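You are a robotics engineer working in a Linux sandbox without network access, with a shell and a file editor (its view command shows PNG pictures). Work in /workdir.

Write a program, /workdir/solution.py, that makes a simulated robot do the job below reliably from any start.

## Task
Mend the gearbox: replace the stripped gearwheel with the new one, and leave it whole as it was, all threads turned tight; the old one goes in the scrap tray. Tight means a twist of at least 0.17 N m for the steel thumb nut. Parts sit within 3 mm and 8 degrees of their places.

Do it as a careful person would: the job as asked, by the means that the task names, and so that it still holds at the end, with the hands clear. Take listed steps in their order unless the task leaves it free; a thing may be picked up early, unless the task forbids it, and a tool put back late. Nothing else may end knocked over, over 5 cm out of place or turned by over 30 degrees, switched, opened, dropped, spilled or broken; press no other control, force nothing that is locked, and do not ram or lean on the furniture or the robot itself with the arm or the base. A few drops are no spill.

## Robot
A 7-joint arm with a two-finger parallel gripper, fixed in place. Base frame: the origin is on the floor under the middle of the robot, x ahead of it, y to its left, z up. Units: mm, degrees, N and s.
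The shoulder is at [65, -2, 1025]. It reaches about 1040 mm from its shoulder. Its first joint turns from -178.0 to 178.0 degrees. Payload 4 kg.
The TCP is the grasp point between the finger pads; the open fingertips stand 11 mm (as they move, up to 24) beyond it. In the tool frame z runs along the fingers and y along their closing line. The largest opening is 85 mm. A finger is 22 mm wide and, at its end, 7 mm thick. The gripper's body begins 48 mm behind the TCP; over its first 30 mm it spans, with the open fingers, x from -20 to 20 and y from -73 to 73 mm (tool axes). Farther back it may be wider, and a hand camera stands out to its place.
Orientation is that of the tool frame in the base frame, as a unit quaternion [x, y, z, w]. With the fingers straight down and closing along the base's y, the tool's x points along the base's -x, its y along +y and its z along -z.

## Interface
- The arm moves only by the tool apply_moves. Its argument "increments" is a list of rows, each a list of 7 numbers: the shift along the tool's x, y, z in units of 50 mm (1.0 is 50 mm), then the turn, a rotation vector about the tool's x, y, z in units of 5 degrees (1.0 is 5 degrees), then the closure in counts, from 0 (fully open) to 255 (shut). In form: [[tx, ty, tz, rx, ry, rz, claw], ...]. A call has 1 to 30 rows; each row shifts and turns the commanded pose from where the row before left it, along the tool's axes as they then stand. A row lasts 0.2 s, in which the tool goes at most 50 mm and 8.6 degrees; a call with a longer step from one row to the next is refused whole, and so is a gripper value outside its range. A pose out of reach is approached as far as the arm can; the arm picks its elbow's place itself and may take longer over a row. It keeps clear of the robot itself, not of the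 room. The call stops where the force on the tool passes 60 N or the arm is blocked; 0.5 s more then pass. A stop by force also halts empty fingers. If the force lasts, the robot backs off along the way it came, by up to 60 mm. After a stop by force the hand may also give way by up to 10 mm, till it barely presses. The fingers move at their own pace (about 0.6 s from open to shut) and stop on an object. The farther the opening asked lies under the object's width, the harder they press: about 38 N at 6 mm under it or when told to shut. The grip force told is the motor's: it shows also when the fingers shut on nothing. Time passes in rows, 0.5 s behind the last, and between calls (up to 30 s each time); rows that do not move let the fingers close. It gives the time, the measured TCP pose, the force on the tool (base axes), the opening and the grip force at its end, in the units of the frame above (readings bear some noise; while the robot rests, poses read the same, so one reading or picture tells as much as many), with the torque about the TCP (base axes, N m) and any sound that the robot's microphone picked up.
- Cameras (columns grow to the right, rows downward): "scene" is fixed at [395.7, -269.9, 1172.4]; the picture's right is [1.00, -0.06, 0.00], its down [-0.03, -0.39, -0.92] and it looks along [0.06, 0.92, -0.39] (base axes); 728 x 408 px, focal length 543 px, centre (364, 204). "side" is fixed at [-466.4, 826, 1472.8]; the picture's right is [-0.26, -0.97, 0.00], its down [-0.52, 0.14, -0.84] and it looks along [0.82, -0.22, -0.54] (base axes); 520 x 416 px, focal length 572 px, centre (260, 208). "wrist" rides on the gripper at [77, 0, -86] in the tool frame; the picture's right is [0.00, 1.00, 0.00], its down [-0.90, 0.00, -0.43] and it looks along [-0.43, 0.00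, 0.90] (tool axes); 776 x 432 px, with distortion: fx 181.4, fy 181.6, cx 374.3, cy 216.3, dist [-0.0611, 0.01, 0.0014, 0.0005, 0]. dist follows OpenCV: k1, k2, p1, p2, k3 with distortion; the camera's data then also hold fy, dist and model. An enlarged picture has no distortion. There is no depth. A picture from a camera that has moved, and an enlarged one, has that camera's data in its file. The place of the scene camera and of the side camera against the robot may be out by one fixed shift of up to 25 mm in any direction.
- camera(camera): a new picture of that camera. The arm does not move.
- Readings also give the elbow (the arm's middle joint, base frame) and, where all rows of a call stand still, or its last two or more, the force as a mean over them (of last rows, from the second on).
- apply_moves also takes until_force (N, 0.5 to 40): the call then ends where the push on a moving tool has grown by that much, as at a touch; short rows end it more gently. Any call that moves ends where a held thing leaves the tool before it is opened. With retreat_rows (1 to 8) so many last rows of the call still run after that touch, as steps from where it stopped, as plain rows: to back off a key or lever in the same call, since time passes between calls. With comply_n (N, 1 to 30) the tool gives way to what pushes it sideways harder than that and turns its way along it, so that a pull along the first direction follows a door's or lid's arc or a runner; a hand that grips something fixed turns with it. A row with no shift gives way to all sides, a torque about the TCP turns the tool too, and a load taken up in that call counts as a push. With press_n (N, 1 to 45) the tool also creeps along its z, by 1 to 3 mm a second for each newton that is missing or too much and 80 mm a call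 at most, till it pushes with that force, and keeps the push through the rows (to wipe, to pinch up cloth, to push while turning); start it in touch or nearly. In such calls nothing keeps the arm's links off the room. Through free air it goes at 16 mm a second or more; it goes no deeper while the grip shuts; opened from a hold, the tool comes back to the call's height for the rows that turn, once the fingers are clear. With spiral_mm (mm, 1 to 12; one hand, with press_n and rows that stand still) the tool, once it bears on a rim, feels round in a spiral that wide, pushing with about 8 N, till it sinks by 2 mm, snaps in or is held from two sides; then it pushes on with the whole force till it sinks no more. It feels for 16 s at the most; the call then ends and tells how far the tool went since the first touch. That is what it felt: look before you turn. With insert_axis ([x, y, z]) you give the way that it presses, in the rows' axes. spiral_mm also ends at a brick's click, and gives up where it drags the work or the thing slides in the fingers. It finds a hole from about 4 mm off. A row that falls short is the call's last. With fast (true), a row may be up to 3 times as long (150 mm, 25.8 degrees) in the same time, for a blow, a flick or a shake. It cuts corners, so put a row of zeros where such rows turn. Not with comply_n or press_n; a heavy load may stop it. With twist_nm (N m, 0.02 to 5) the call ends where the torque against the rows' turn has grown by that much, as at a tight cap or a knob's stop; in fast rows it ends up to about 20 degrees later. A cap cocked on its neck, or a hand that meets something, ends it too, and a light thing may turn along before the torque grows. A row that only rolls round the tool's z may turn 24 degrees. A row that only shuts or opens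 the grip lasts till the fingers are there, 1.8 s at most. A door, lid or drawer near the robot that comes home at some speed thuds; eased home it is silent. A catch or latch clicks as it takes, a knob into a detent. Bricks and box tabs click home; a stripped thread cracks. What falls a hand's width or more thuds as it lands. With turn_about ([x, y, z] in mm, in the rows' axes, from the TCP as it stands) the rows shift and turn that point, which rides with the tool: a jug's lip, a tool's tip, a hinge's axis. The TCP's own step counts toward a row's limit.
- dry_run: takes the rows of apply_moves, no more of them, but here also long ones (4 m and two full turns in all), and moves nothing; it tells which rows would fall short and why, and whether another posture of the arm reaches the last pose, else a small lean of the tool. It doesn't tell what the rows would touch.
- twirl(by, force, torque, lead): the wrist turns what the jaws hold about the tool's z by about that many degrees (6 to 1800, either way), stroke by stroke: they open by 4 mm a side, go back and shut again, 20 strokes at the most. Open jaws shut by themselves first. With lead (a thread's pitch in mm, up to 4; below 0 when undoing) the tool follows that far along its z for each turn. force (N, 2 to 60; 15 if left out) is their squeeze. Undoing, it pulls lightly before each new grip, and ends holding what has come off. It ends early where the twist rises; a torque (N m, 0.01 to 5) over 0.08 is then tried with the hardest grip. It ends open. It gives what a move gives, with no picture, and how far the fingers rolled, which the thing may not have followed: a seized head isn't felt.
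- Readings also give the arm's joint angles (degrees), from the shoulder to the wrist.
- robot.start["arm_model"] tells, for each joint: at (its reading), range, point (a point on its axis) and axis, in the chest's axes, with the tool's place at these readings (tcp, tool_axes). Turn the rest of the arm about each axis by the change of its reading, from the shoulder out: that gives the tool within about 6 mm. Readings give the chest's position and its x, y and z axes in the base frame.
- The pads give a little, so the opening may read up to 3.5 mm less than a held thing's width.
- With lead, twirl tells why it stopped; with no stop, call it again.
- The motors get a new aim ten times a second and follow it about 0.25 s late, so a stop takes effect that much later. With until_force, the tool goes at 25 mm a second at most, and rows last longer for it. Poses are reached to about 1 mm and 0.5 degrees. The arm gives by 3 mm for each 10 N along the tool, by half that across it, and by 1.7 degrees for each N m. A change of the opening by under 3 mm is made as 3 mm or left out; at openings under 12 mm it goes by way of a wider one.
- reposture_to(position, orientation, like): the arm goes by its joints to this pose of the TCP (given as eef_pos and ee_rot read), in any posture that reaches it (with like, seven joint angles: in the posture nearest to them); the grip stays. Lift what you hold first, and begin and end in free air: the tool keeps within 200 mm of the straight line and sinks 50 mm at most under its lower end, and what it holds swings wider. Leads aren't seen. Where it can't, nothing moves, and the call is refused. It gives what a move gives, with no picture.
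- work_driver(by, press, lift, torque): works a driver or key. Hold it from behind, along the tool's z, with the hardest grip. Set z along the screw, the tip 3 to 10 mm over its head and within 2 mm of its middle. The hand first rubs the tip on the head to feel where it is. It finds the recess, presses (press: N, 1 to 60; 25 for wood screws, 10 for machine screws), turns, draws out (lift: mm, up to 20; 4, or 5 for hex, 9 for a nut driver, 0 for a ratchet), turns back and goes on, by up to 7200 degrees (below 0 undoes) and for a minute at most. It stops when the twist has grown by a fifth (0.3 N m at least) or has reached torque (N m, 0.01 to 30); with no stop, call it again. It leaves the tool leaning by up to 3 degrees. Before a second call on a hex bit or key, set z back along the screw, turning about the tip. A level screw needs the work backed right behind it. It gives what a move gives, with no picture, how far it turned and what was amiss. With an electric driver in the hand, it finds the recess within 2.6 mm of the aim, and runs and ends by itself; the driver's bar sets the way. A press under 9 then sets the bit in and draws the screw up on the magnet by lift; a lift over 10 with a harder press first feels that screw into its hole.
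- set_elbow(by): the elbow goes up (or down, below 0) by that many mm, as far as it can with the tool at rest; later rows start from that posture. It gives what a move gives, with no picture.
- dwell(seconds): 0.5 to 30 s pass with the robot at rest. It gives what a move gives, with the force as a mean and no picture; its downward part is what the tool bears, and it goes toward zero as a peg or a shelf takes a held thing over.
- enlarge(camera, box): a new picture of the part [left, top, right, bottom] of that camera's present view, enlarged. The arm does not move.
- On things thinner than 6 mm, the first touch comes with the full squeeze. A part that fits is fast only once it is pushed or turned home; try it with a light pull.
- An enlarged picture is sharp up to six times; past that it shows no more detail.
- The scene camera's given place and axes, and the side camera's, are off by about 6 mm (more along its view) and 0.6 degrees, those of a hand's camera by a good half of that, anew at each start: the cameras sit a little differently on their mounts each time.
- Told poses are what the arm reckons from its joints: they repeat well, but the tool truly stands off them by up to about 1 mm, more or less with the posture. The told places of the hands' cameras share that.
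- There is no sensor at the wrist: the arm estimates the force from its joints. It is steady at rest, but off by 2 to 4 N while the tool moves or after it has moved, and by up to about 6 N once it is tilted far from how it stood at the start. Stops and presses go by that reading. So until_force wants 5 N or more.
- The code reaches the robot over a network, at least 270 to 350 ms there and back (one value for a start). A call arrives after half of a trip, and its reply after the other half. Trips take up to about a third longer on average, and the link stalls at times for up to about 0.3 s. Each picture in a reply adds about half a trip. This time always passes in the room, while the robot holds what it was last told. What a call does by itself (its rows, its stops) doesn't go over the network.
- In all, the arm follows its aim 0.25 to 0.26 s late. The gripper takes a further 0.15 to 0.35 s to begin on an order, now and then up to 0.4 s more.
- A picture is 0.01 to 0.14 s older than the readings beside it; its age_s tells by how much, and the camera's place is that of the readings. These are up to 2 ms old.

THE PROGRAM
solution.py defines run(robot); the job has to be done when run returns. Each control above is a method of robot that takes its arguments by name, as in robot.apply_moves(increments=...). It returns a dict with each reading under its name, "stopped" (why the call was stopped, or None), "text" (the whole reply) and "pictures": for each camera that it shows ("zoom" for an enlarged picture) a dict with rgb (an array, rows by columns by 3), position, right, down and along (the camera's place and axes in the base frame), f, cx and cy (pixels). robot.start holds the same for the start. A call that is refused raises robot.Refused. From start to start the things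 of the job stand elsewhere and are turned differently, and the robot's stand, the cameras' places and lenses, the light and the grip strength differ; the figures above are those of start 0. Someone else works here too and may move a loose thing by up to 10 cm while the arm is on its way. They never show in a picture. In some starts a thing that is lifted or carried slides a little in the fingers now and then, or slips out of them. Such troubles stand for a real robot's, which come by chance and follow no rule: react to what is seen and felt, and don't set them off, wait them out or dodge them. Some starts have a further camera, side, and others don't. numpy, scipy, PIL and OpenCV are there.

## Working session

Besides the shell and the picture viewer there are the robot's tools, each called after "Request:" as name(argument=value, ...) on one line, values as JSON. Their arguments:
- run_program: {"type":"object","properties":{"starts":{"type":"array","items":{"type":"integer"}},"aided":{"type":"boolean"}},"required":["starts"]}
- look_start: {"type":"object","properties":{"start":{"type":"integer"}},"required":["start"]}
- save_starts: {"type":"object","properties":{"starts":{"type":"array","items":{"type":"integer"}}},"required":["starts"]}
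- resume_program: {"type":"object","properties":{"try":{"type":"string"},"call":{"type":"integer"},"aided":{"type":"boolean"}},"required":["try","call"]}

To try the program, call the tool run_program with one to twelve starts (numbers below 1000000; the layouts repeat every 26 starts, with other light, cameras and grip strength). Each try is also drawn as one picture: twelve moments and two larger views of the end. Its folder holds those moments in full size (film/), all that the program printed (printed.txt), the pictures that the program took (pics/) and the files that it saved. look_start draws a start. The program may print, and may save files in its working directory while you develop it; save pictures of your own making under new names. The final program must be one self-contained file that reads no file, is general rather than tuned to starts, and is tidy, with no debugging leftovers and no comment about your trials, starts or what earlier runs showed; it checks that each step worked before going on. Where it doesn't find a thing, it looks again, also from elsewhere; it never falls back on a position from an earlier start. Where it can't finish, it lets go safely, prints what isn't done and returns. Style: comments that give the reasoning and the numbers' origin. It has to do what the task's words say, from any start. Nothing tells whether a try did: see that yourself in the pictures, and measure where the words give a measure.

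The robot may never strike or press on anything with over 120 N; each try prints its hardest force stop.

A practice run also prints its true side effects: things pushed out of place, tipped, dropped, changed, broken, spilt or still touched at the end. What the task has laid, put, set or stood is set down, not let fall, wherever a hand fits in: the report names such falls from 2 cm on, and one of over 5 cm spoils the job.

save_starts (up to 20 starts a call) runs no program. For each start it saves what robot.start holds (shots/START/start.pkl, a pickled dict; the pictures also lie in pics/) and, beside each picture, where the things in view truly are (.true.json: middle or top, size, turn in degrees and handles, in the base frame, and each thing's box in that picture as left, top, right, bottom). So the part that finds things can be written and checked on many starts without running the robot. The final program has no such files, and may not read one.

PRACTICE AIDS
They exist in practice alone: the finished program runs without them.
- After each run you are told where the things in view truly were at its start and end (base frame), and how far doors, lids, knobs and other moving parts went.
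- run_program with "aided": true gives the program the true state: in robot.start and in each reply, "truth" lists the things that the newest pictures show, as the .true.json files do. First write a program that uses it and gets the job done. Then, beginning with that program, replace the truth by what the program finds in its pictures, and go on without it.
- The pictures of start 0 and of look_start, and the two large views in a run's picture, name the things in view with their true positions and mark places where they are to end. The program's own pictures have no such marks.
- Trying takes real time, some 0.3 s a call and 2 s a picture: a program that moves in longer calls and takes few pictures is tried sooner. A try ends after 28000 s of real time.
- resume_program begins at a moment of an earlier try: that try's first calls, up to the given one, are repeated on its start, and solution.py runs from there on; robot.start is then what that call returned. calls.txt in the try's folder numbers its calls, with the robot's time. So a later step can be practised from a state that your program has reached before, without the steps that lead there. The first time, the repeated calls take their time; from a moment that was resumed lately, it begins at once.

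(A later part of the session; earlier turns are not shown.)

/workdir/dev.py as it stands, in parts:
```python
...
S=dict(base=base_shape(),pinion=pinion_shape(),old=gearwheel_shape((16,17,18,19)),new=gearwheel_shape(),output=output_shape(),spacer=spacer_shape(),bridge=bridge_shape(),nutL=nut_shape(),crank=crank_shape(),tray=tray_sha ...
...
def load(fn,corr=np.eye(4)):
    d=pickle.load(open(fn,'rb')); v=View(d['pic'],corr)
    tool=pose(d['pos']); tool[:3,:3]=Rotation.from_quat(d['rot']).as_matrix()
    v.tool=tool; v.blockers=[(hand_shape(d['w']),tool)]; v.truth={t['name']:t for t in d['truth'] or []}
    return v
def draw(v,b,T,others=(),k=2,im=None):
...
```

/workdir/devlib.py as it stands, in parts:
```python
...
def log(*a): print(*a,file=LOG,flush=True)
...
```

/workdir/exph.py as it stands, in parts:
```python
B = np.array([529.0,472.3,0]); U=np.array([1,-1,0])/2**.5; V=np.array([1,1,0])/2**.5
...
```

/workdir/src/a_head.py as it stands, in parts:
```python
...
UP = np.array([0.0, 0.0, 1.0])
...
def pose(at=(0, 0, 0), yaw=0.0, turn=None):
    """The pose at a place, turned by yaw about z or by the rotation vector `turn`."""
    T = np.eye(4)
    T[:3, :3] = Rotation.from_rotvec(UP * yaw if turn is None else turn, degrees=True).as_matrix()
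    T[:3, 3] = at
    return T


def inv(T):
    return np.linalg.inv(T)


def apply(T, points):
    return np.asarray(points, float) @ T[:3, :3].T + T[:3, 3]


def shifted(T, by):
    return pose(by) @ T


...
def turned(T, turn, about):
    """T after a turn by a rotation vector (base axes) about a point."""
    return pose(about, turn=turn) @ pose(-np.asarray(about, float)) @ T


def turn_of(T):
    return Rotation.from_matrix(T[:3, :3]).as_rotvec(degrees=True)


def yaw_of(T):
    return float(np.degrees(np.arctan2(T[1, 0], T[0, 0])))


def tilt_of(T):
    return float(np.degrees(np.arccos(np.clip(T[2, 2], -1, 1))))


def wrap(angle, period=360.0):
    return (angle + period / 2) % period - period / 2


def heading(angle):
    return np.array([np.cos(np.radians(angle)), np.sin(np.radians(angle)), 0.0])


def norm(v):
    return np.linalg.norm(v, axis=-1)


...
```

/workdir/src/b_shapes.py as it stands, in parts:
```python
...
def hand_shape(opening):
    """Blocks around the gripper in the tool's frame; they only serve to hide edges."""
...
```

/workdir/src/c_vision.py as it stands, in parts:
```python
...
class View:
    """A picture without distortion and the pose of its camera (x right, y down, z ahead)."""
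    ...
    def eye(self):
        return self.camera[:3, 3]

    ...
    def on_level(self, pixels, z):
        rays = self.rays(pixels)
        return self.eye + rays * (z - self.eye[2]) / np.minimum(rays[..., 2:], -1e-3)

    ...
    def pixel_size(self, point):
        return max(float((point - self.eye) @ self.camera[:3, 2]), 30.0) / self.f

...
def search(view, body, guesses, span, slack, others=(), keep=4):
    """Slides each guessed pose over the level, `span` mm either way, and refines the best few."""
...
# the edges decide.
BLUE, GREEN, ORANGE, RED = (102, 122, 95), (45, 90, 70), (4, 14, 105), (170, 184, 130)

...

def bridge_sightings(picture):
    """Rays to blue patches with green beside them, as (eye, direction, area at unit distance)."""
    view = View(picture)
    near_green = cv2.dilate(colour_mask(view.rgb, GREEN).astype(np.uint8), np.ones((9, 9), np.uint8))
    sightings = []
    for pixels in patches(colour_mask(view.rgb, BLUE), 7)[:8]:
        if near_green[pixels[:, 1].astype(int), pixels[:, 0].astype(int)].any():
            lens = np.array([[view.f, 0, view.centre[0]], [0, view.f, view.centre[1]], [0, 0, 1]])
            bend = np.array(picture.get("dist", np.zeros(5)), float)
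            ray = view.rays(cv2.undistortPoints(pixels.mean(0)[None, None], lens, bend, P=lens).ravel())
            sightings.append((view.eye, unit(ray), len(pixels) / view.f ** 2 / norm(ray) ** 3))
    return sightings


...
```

View /workdir/pics/m.png

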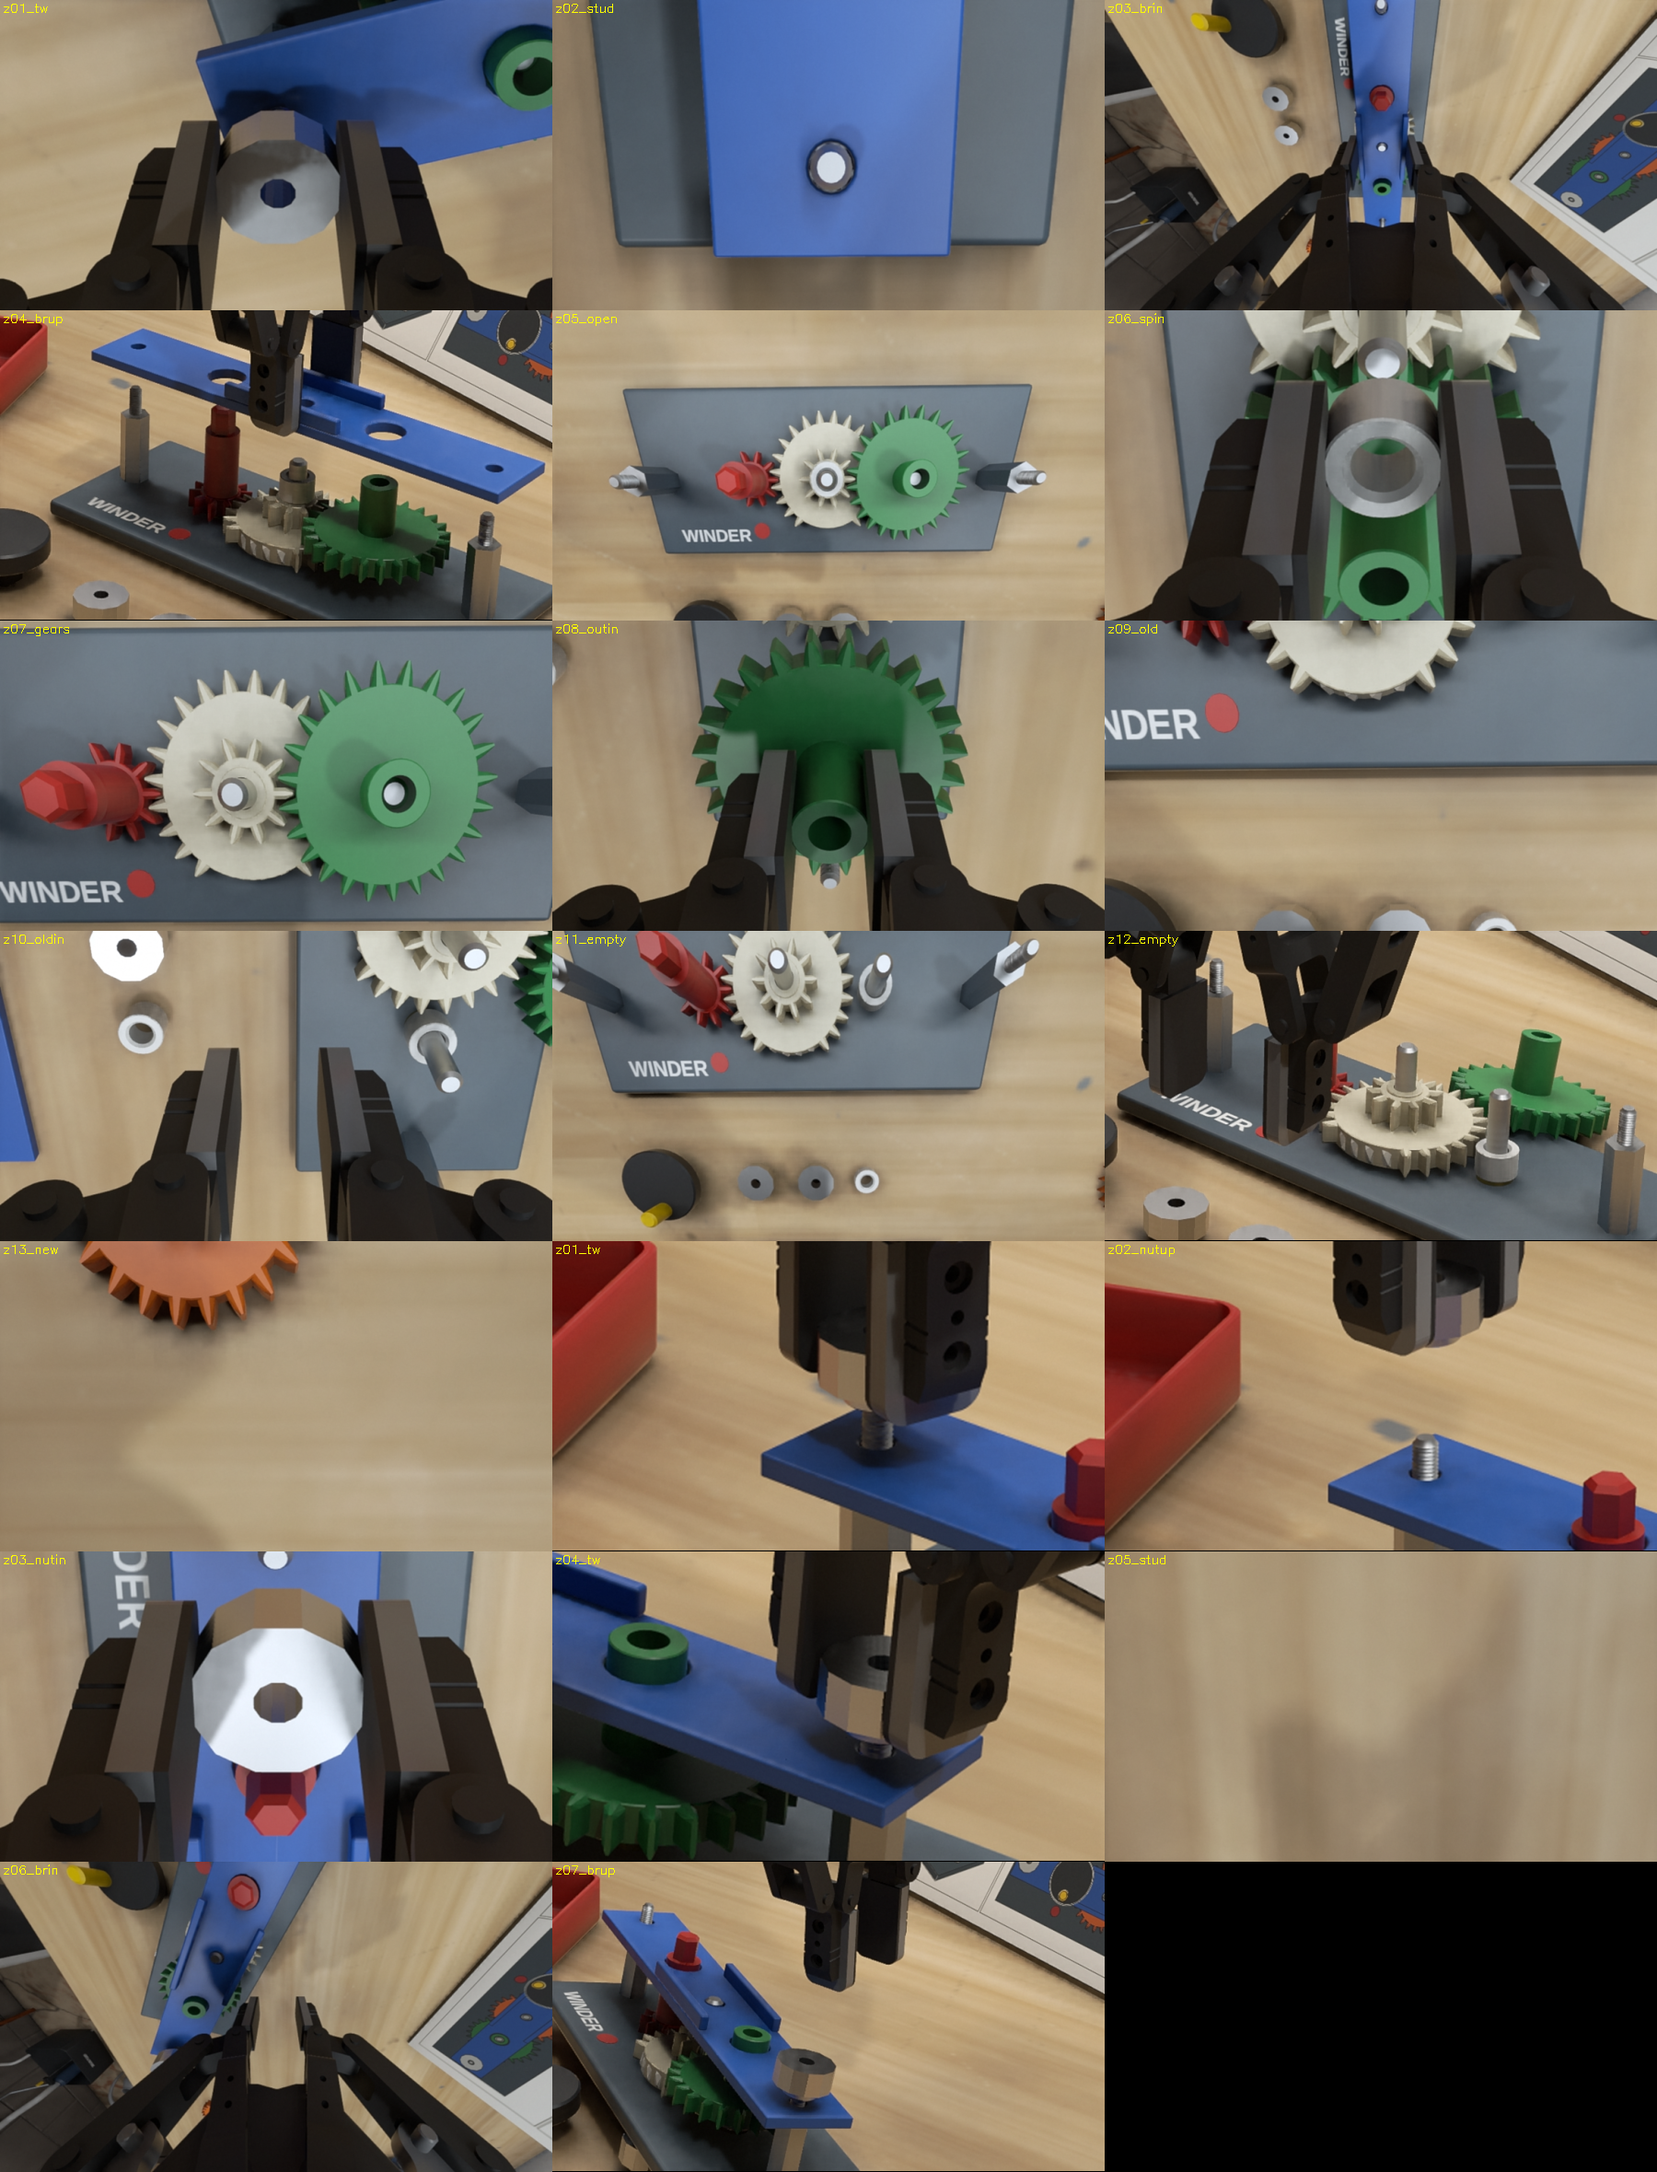

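```bash
cd /workdir && sed -n '/^def run/,$p' runs/008_start0/solution.py | head -40; grep -n "def stroke" -A8 runs/007_start0/solution.py; sed -n 1,14p runs/007_start0/log.txt | cut -c1-200; grep -h stopped runs/007_start0/log.txt | head -2 | cut -c150-; python3 - <<'E'
import pickle
d=pickle.load(open('/workdir/shots/0/start.pkl','rb'))
print({k:v for k,v in d['pictures']['wrist'].items() if k!='rgb'})
d=pickle.load(open('/workdir/runs/009_start0/z02_cal.pkl','rb'))
print({k:v for k,v in d['pic'].items() if k!='rgb'}); print(d['truth'][:2]); print([t for t in d['truth'] if 'nut' in t['name']])
E
```

```text
def run(robot):
    a = Arm(robot); a.cams={'scene':robot.camera(camera='scene')['pictures']['scene']}
    a.p=G(95,0,819.86); a.yaw=30; a.R=down(30); z=820.8
    for i in range(2):
        a.z(z,w=31)
        a.goto(yaw=-300,dyaw=23.9)
        a.goto(w=16)
        z+=330/360
        a.goto(yaw=30,dyaw=23.9)
    a.z(z+5,still=2)
    r=a.zoom(G(95,0,800),30,name='tw'); tr(r,'')
    a.z(850,step=10)
    a.goto(yaw=-45,dyaw=23.9)
    setdown(a,G(10,-100,0),767,34)
    a.over(G(95,0,789),130,-45); a.zoom(G(95,0,789),22,name='stud')
    a.goto(G(0,0,850),-45,52)
    a.z(784+tip(38),step=10)
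    a.goto(w=30)
    a.zoom(a.p-[0,0,15],110,name='brin')
    a.z(a.p[2]+30,step=2,until_force=15)
    r=a.zoom(G(0,0,790),70,'scene',name='brup'); tr(r,'')
    setdown(a,G(0,-170,0),763,52)
    a.over(G(0,0,780),150,-135); a.zoom(G(0,0,780),70,name='open')
    a.goto(G(0,0,850),-45,28)
    a.z(775+tip(16),step=10)
    a.goto(w=8)
    a.z(a.p[2]+35,step=3,until_force=15)
    a.zoom(a.p-[0,0,20],20,name='spin')
    setdown(a,G(45,-100,0),766,28)
    a.over(G(21,0,770),150,-135); a.zoom(G(10,0,770),42,name='gears')
    a.goto(G(42.5,0,850),-45,28)
    a.z(777+tip(16),step=10)
    a.goto(w=8)
    a.z(a.p[2]+45,step=3,until_force=15)
    a.zoom(a.p-[0,0,30],35,name='outin')
    setdown(a,G(0,110,0),779,28)
    a.over(G(-15,0,770),150,-135); r=a.zoom(G(-15,0,770),40,name='old'); tr(r,'')
    a.goto(G(0,0,850),-45,42)
    a.z(763+tip(28),step=10)
    a.goto(w=18)
go t 2.9 rt 2 j7 89.5 [498.95 502.35 870.  ] -45 err [ 0.25 -0.35 -0.2 ] [ 0.04  0.11 -0.03] F [-0.3, -0.4, 0.0] T [0.12, -0.1, -0.01] w 62.4 0.0 
go t 4.8 rt 3 j7 90.3 [498.95 502.35 827.  ] -45 err [-0.65  0.45 -0.7 ] [ 0.11 -0.04 -0.03] F [-1.4, -0.1, 0.1] T [0.13, -0.13, 0.04] w 62.4 0.1 
go t 7.0 rt 8 j7 90.4 [498.95 502.35 827.  ] -45 err [-0.75  0.45  0.  ] [ 0.11 -0.04 -0.03] F [-1.7, -0.3, 0.1] T [0.11, -0.12, 0.0] w 45.9 37.5 
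go t 8.8 rt 11 j7 90.1 [498.95 502.35 852.  ] -45 err [-0.45 -0.35  0.4 ] [ 0.17 -0.19 -0.03] F [-1.9, -0.3, -1.3] T [0.08, -0.22, -0.04] w 45.9 37.1 
go t 11.1 rt 13 j7 86.7 [394.65 465.23 852.  ] -45 err [0.65 0.97 0.21] [ 0.11 -0.04 -0.03] F [-0.8, 0.1, -0.9] T [0.03, -0.16, 0.05] w 45.9 36.9 
go t 13.2 rt 15 j7 86.8 [394.65 465.23 779.  ] -45 err [-0.65  0.37 -0.1 ] [ 0.11 -0.04 -0.03] F [-1.8, -0.5, -0.2] T [0.18, -0.22, -0.02] w 45.9 36.7 
go t 15.4 rt 18 j7 86.8 [394.65 465.23 774.9 ] -45 err [-0.05  0.87  0.  ] [ 0.11 -0.04 -0.03] F [-1.5, 0.4, 0.7] T [-0.04, -0.2, -0.01] w 45.9 37.4 stopped in row 6: the force on the tool changed by 
go t 16.9 rt 19 j7 86.8 [394.65 465.23 774.9 ] -45 err [-0.05 -0.13  0.1 ] [ 0.11 -0.04 -0.03] F [-1.0, 0.2, 0.4] T [-0.05, -0.28, -0.01] w 62.4 0.1 
go t 18.4 rt 20 j7 85.3 [394.65 465.23 860.  ] -45 err [-0.15  0.17  0.  ] [ 0.17 -0.19 -0.03] F [-2.5, 0.4, -0.9] T [-0.04, -0.36, 0.11] w 62.4 0.0 
go t 21.8 rt 22 j7 2.0 [461.82 539.48 850.  ] -135 err [0.38 0.62 0.4 ] [-0.11 -0.04 -0.23] F [-1.7, 0.2, -0.4] T [0.01, -0.21, 0.09] w 34.3 0.1 
go t 25.6 rt 25 j7 -151.0 [461.82 539.48 850.  ] -300.0 err [0.08 0.32 0.2 ] [-0.3  -0.17  0.  ] F [-1.7, 0.3, -0.4] T [0.04, -0.3, 0.05] w 34.3 0.1 
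go t 27.3 rt 26 j7 -149.7 [461.82 539.48 816.19] -300.0 err [-0.92  0.32 -0.29] [-0.2  -0.11  0.1 ] F [-1.3, 1.0, 0.0] T [-0.14, -0.17, 0.0] w 34.3 0.0 
go t 29.4 rt 31 j7 -149.8 [461.82 539.48 816.19] -300.0 err [-0.72  0.62  0.21] [-0.2  -0.11  0.1 ] F [-0.9, 0.3, -0.5] T [-0.02, -0.16, -0.03] w 23.2 37.1 
go t 35.4 rt 52 j7 136.6 [461.82 539.48 816.19] 30.0 err [-0.22  0.52  1.51] [-0.03  0.11 -0.09] F [-2.4, -0.4, 2.5] T [-0.16, -0.13, 0.04] w 23.2 36.8 
stopped in row 6: the force on the tool changed by as much as was asked; the commanded pose now lies on the row's line, as far along as the tool got
pped in row 6: the force on the tool changed by as much as was asked; the commanded pose now lies on the row's line, as far along as the tool got
{'position': array([ 100.7,  423.9, 1116.3]), 'right': array([-2.7e-03,  1.0e+00, -6.0e-04]), 'down': array([0.9026, 0.0027, 0.4306]), 'along': array([ 4.306e-01,  6.000e-04, -9.026e-01]), 'f': 181.4, 'cx': 374.3, 'cy': 216.3, 'fy': 181.6, 'dist': array([-0.0611,  0.01  ,  0.0014,  0.0005,  0.    ]), 'model': 'radial', 'age_s': 0.055}
{'position': array([469. , 519.6, 955.3]), 'right': array([ 0.7065,  0.7077, -0.0011]), 'down': array([ 0.6389, -0.6371,  0.4312]), 'along': array([ 0.3045, -0.3054, -0.9022]), 'f': 327.3, 'cx': 371.0, 'cy': 235.3, 'age_s': 0.03}
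[{'name': 'drive pinion', 'centre': [499.0, 502.0, 778.0], 'size': [29.0, 28.0, 52.0], 'yaw': -45.0, 'tilt': 0, 'foot_top_z': [752.0, 804.0]}, {'name': 'gearwheel', 'centre': [631.0, 233.0, 750.0], 'size': [64.0, 64.0, 21.0], 'yaw': -46.0, 'tilt': 0, 'foot_top_z': [740.0, 761.0]}]
[{'name': 'steel thumb nut', 'centre': [462.0, 540.0, 796.0], 'size': [24.0, 24.0, 14.0], 'yaw': -45.0, 'tilt': 0, 'foot_top_z': [789.0, 803.0]}, {'name': 'steel thumb nut', 'centre': [596.0, 405.0, 796.0], 'size': [24.0, 24.0, 14.0], 'yaw': -45.0, 'tilt': 0, 'foot_top_z': [789.0, 803.0]}]
```

```bash
cd /workdir && cat > t3.py <<'E'
from dev import *
ims=[]
def bare(view):
    logs=np.log(cv2.GaussianBlur(view.rgb.astype(np.float32),(0,0),1.0)+8)
    tone=np.dstack([logs[...,0]-logs[...,1],logs[...,2]-logs[...,1],logs[...,1]])
    tone-=np.median(tone.reshape(-1,3),0)
    slope=np.hypot(norm(cv2.Sobel(view.lab,-1,1,0)),norm(cv2.Sobel(view.lab,-1,0,1)))/8
    return tone,slope
for fn in [f'runs/009_start{s}/z01_overview.pkl' for s in (0,19,15,22,5)]+['runs/008_start0/z11_empty.pkl']:
    v=load(fn); tone,slope=bare(v)
    im=v.rgb[:,:,::-1].copy()
    c=(np.abs(tone)>[0.22,0.22,0.75]).any(2)
    im[c]=im[c]*0.4+np.array([150,0,0]); im[slope>2.2]=(0,255,0)
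    ims.append(im)
cv2.imwrite('pics/m.png',np.vstack([np.hstack(ims[i:i+2]) for i in (0,2,4)]))
E
python3 t3.py
```

```text
(no output)
```

View /workdir/pics/m.png

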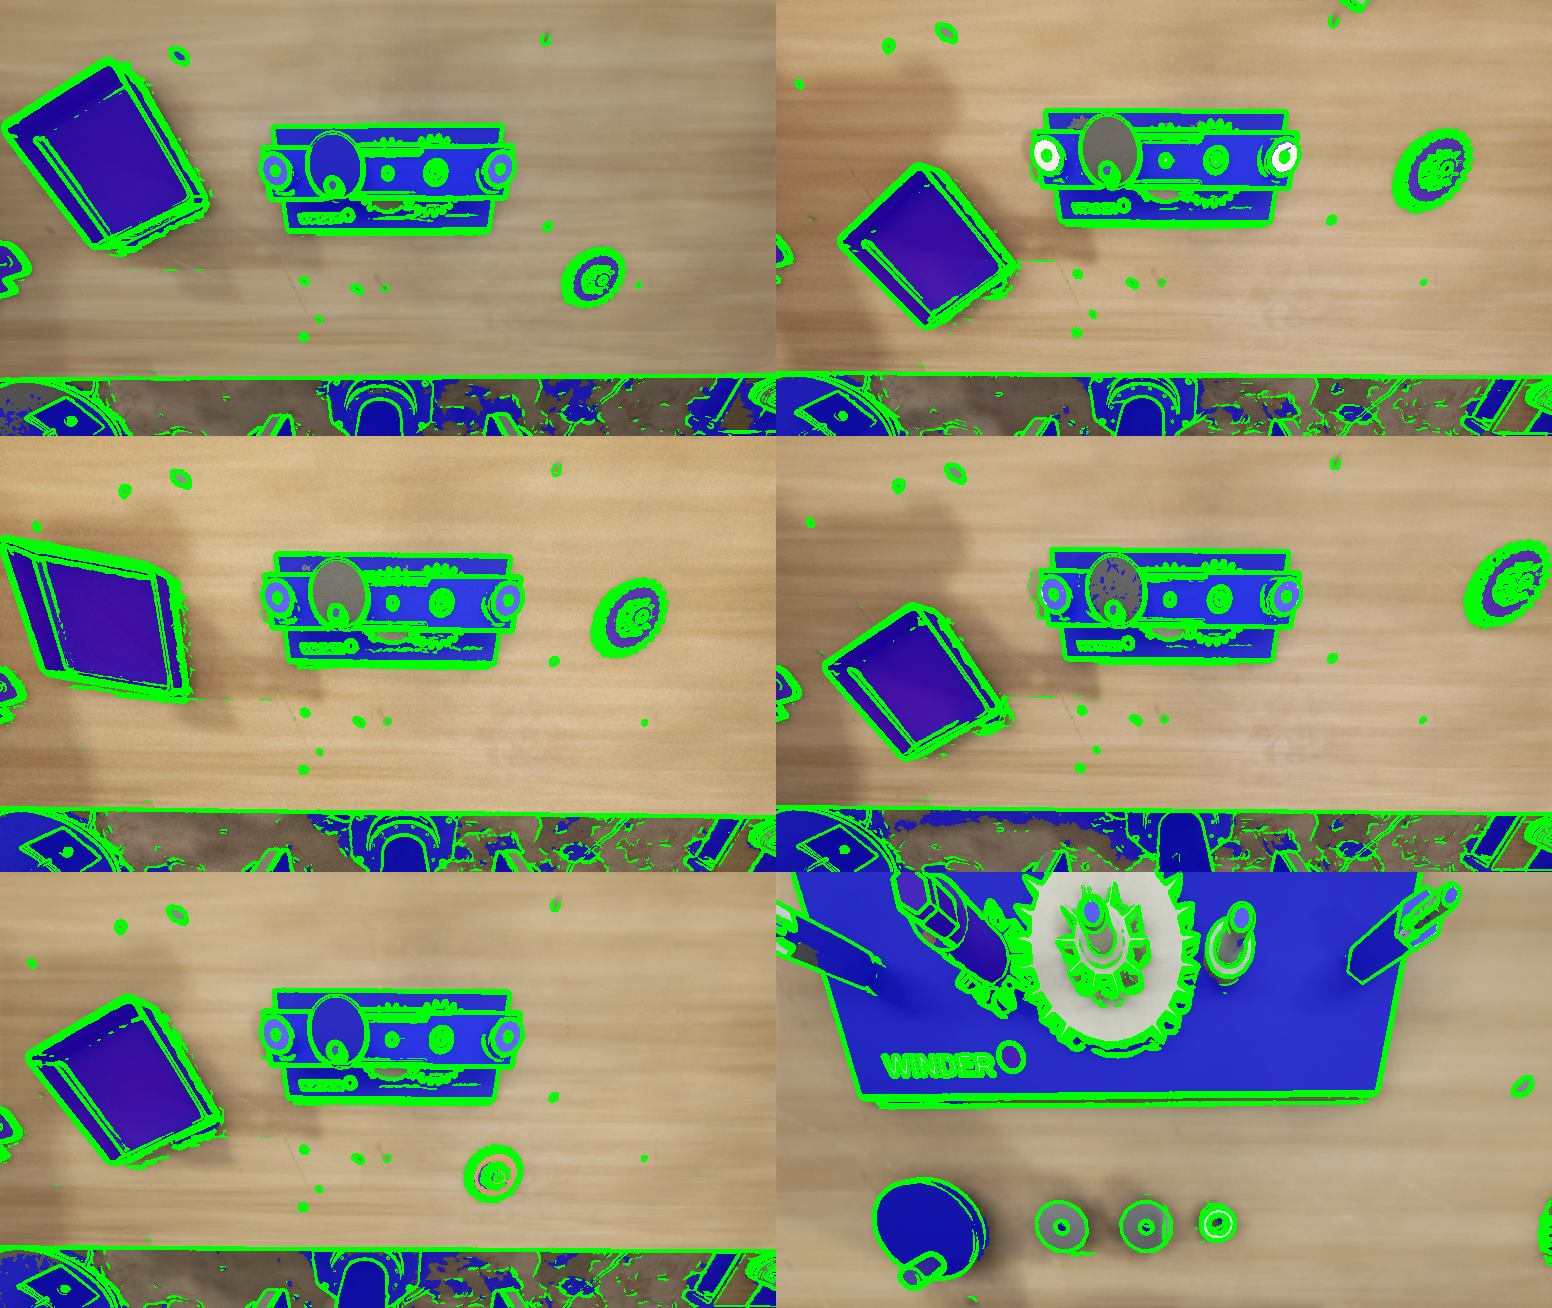

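```bash
cd /workdir && python3 - <<'E'
import re
p='src/c_vision.py'; s=open(p).read()
s=s.replace("BLUE, GREEN, ORANGE, RED = (102, 122, 95), (45, 90, 70), (4, 14, 105), (170, 184, 130)","BLUE, GREEN = (102, 122, 85), (45, 90, 70)")
s=s.rstrip('\n')+'''


def clutter(view, table):
    """Which pixels do not show bare bench: the largest field without sharp edges or strong
    departures from the picture's usual colour. Marks under 15 mm are stains in the wood."""
    logs = np.log(cv2.GaussianBlur(view.rgb.astype(np.float32), (0, 0), 1.0) + 8)
    tone = np.dstack([logs[..., 0] - logs[..., 1], logs[..., 2] - logs[..., 1], logs[..., 1]])
    usual = (np.abs(tone - np.median(tone, (0, 1))) < [0.25, 0.25, 0.9]).all(2)      # shadows stay within this
    slope = np.hypot(norm(cv2.Sobel(view.lab, -1, 1, 0)), norm(cv2.Sobel(view.lab, -1, 0, 1))) / 8
    _, labels = cv2.connectedComponents((usual & (slope < 2.2)).astype(np.uint8), connectivity=4)
    covered = labels != 1 + np.bincount(labels.ravel(), minlength=2)[1:].argmax()
    stain = int(15 / view.pixel_size(view.on_level(view.size / 2, table))) | 1
    disc = cv2.getStructuringElement(cv2.MORPH_ELLIPSE, (stain, stain))
    return cv2.morphologyEx(covered.astype(np.uint8), cv2.MORPH_OPEN, disc).astype(bool)


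'''
s=s.replace("(102, 122, 85)","(102, 122, 95)")
open(p,'w').write(s)
p='src/a_head.py'; s=open(p).read()
s=s.replace('''def wrap(angle''','''def gap(A, B):
    """How far two poses differ, a degree counting as a millimetre."""
    return float(np.hypot(norm(A[:3, 3] - B[:3, 3]), norm(turn_of(inv(A) @ B))))


def wrap(angle''')
open(p,'w').write(s)
E
cat > src/d_arm.py <<'E'
# ----------------------------------------------------------------------------- arm

class Mishap(Exception):
    """A step went wrong in a way that looking again and repeating it may mend."""


class Unfinished(Exception):
    """The job cannot go on."""


def hand_pose(at, side):
    """Fingers straight down, with the camera towards the heading `side`."""
    return pose(at, side) @ pose(turn=(180, 0, 0))


class Arm:
    """Moves in the base frame and pictures of the hand camera."""

    def __init__(self, robot):
        self.robot, self.reading = robot, robot.start
        self.aim = self.tool                  # the commanded pose, from which the rows count
        self.opening = min(self.width, 85.0)
        self.least_width = 0.0                # fingers that close farther have lost what they held
        chest = pose(robot.start["chest position"])
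        chest[:3, :3] = np.transpose(robot.start["chest axes"])
        model = robot.start["arm_model"]
        joints = apply(chest, model["point"])
        self.shoulder = np.r_[joints[0, :2], joints[1, 2]]
        self.span = norm(joints[3] - joints[1]) + norm(joints[5] - joints[3]) - 8    # just short of stretched
        self.hand_length = norm(apply(chest, model["tcp"]) - joints[5])
        self.wide = robot.start["pictures"]["wrist"]
        self.mount = inv(self.tool) @ View(self.wide).told
        self.correction = np.eye(4)           # the hand camera's true pose in its told one

    @property
    def tool(self):
        return pose(self.reading["eef_pos"], turn=Rotation.from_quat(self.reading["ee_rot"]).as_rotvec(degrees=True))

    @property
    def width(self):
        return float(self.reading["gripper_width"])

    def azimuth(self, point):
        return float(np.degrees(np.arctan2(*(point - self.shoulder)[1::-1])))

    def wind(self, T):
        """About what the last joint reads at this pose: 0 with the camera away from the shoulder."""
        return wrap(yaw_of(T) - self.azimuth(T[:3, 3]))

    def reaches(self, T):
        return norm(apply(T, [0, 0, -self.hand_length]) - self.shoulder) < self.span

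    def within_reach(self, T):
        """T, drawn in towards the shoulder as far as it has to be."""
        while not self.reaches(T):
            T = shifted(T, -5 * heading(self.azimuth(T[:3, 3])))
        return T

    def follow(self, path, count, **stops):
        """Goes along path(0 to 1) in `count` rows. Tells whether one of the stops asked for ended it."""
        poses = [path(k / count) for k in range(count + 1)]
        steps = [inv(a) @ b for a, b in zip(poses, poses[1:])]
        rows = [np.r_[step[:3, 3] / 50, turn_of(step) / 5, 255 * (1 - self.opening / 85)].tolist() for step in steps]
        for first in range(0, count, 30):
            self.reading = self.robot.apply_moves(increments=rows[first:first + 30], **stops)
            stopped, tool = self.reading["stopped"], self.tool
            self.aim = poses[min(first + 30, count)]
            if stopped:                       # the aim stays on the path, as far as the tool got
                self.aim = min(map(path, np.linspace(0, 1, 20 * count + 1)), key=lambda T: gap(T, tool))
            astray = gap(self.aim, tool) > 5
            if astray:
                self.aim = tool
            if self.width < self.least_width:
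                self.least_width = 0.0
                raise Mishap("it slipped out of the fingers")
            if astray or (stopped and not stops):
                raise Mishap(f"the arm did not get there ({stopped or 'out of reach'})")
            if stopped:
                return True
        return False

    def move(self, target, step=40.0, **stops):
        """Goes straight to a pose, `step` mm a row, rolling the way that the last joint allows."""
        start = self.aim
        way = target[:3, 3] - start[:3, 3]
        roll = self.wind(target) - self.wind(start) + wrap(self.azimuth(target[:3, 3]) - self.azimuth(start[:3, 3]))
        lean, end_lean = (turn_of(T @ inv(hand_pose(T[:3, 3], yaw_of(T)))) for T in (start, target))

        def path(s):
            return (pose(start[:3, 3] + s * way, turn=lean + s * (end_lean - lean))
                    @ hand_pose((0, 0, 0), yaw_of(start) + s * roll))

        return self.follow(path, 1 + int(max(norm(way) / step, (abs(roll) + norm(end_lean - lean)) / 8.4)), **stops)

    def rise(self, by, step=40.0, **stops):
        start = self.aim
        return self.follow(lambda s: shifted(start, s * by * UP), 1 + int(abs(by) / step), **stops)

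    def roll(self, angle, step=23.9, **stops):
        """Turns about the fingers' axis, anticlockwise as seen from above."""
        start = self.aim
        return self.follow(lambda s: start @ pose(yaw=-s * angle), 1 + int(abs(angle) / step), **stops)

    def jaws(self, opening):
        self.opening, self.least_width = float(np.clip(opening, 0, 85)), 0.0
        self.rise(0)

    def grasp(self, width):
        """Shuts on a thing of this width with the full squeeze, which comes 6 mm under it."""
        self.jaws(width - 7)
        if abs(self.width - width) > 3.5:
            raise Mishap(f"the fingers stand {self.width:.0f} mm apart, not {width:.0f}")
        self.least_width = width - 5

    def lower(self, target):
        """Goes to a pose where there should be nothing to meet, and stops if there is. The force
        reading wanders by up to 4 N on the way."""
        if self.move(target, 5.0, until_force=10):
            raise Mishap("something is in the way")

    def ease_onto(self, target):
        """Comes down on a pose to a few tenths of a millimetre. Friction keeps the joints up to
        1 mm off their aim, so what is left after each short leg is added to the next."""
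        trim = np.zeros(6)
        for height in (7, 4.5, 2.5, 1.2, 0.6, 0.3, 0):
            wanted = shifted(target, height * UP)
            self.lower(shifted(turned(wanted, trim[3:], wanted[:3, 3]), trim[:3]))
            error = np.r_[wanted[:2, 3] - self.tool[:2, 3], 0, turn_of(wanted @ inv(self.tool))]
            if height < 3 and norm(error[:2]) < 0.25 and abs(error[5]) < 0.12:
                return
            trim += error * [0.8, 0.8, 0, 0.3, 0.3, 0.8]

    def feel_down(self, to):
        """Sinks at 7 mm a second till it touches, or to the height `to`. Tells whether it touched."""
        return self.rise(to - self.aim[2, 3], 1.5, until_force=6)

    def look(self, points):
        """An enlarged picture of the part of the hand camera's view that holds these points."""
        local = apply(inv(self.tool @ self.mount @ self.correction), points)
        flat = np.clip(local / np.maximum(local[:, 2:], 1.0), [-3, -3, 1], [3, 3, 1])
        pixels = cv2.projectPoints(flat, np.zeros(3), np.zeros(3), *lens_of(self.wide))[0][:, 0]
        size = np.array(self.wide["rgb"].shape[1::-1])
        low = np.clip(pixels.min(0), 0, size - 40)
        high = np.clip(pixels.max(0), low + 40, size)
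        reply = self.robot.enlarge(camera="wrist", box=[int(x) for x in (*low, *high)])
        view = View(reply["pictures"]["zoom"], self.correction)
        view.blockers = [(hand_shape(self.width), self.tool)]
        return view


E
python3 - <<'E'
p='/workdir/src/c_vision.py'; s=open(p).read()
s=s.replace('''            lens = np.array([[view.f, 0, view.centre[0]], [0, view.f, view.centre[1]], [0, 0, 1]])
            bend = np.array(picture.get("dist", np.zeros(5)), float)
''','')
s=s.replace('''    view = View(picture)
    near_green''','''    view, (lens, bend) = View(picture), lens_of(picture)
    near_green''')
s=s.replace('''def bridge_sightings(picture):''','''def lens_of(picture):
    """A picture's camera matrix and distortion, as OpenCV takes them."""
    matrix = [[picture["f"], 0, picture["cx"]], [0, picture.get("fy", picture["f"]), picture["cy"]], [0, 0, 1]]
    return np.array(matrix, float), np.array(picture.get("dist", np.zeros(5)), float)


def bridge_sightings(picture):''')
open(p,'w').write(s)
E
cat > t4.py <<'E'
from dev import *
C=pickle.load(open('corr.pkl','rb'))
ims=[]
for fn,n in (('008_start0/z01_tw','nutR'),('008_start0/z06_spin','spacer'),('008_start0/z08_outin','output'),('008_start0/z03_brin','bridge'),('006_start0/z03_crankin','crank'),('007_start0/z03_nutin','nutL')):
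    v=load(f'runs/{fn}.pkl',C[0])
    tips={'nutR':3,'nutL':3,'spacer':2,'output':15,'bridge':0,'crank':13}[n]
    g=pose(v.tool[:3,3]-[0,0,tips+23.5],-45)
    f=search(v,[(S[n],np.eye(4))],[g@pose(yaw=y) for y in (range(0,30,5) if 'nut' in n else [0])],3,[2,2,1,1,1,3])
    print(n,f.score,f.count,(inv(v.tool)@f.pose)[:3,3],tilt_of(f.pose),yaw_of(f.pose))
    ims.append(draw(v,[(S[n],np.eye(4))],f.pose,k=1))
for s in (0,15):
    v=load(f'runs/009_start{s}/z10_tray.pkl',C[s]); t=v.truth['scrap tray']
    f=search(v,[(S['tray'],np.eye(4))],[pose((t['centre'][0]+9,t['centre'][1]-9,740),y) for y in range(0,180,4)],25,[5,5,0,0,0,5])
    print(f.score,f.count,f.pose[:3,3],yaw_of(f.pose),t)
    ims.append(draw(v,[(S['tray'],np.eye(4))],f.pose,k=1))
cv2.imwrite('pics/m.png',np.vstack([np.hstack(ims[i:i+2]) for i in (0,2,4,6)]))
E
python3 t4.py
```

```text
nutR 0.8484848484848485 165 [-0.21 -0.44 26.71] 0.3707945196693053 -43.300068117246106
spacer 0.8804347826086957 92 [-0.04  0.5  25.5 ] 0.15369872209518678 -45.00540604565641
output 0.9035714285714286 280 [ 0.06  0.4  38.22] 0.16407111217184409 -45.425648905798816
bridge 0.8488063660477454 377 [-0.3   0.63 23.08] 0.08203414871104932 -45.00266132076107
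crank 0.8196286472148541 377 [-0.15  0.31 35.22] 0.11618971642331158 -43.35626827352736
nutL 0.8385093167701864 161 [-0.15  0.41 26.36] 0.3239442290077629 -29.335289051510372
1.0 264 [347.07 672.12 740.  ] 155.70466439285804 {'name': 'scrap tray', 'centre': [347.0, 672.0, 754.0], 'size': [130.0, 110.0, 28.0], 'yaw': -24.0, 'tilt': 0, 'foot_top_z': [740.0, 768.0]}
0.803030303030303 264 [244.48 735.82 740.  ] 126.73001344783022 {'name': 'scrap tray', 'centre': [245.0, 736.0, 754.0], 'size': [130.0, 110.0, 28.0], 'yaw': -53.0, 'tilt': 0, 'foot_top_z': [740.0, 768.0]}
```

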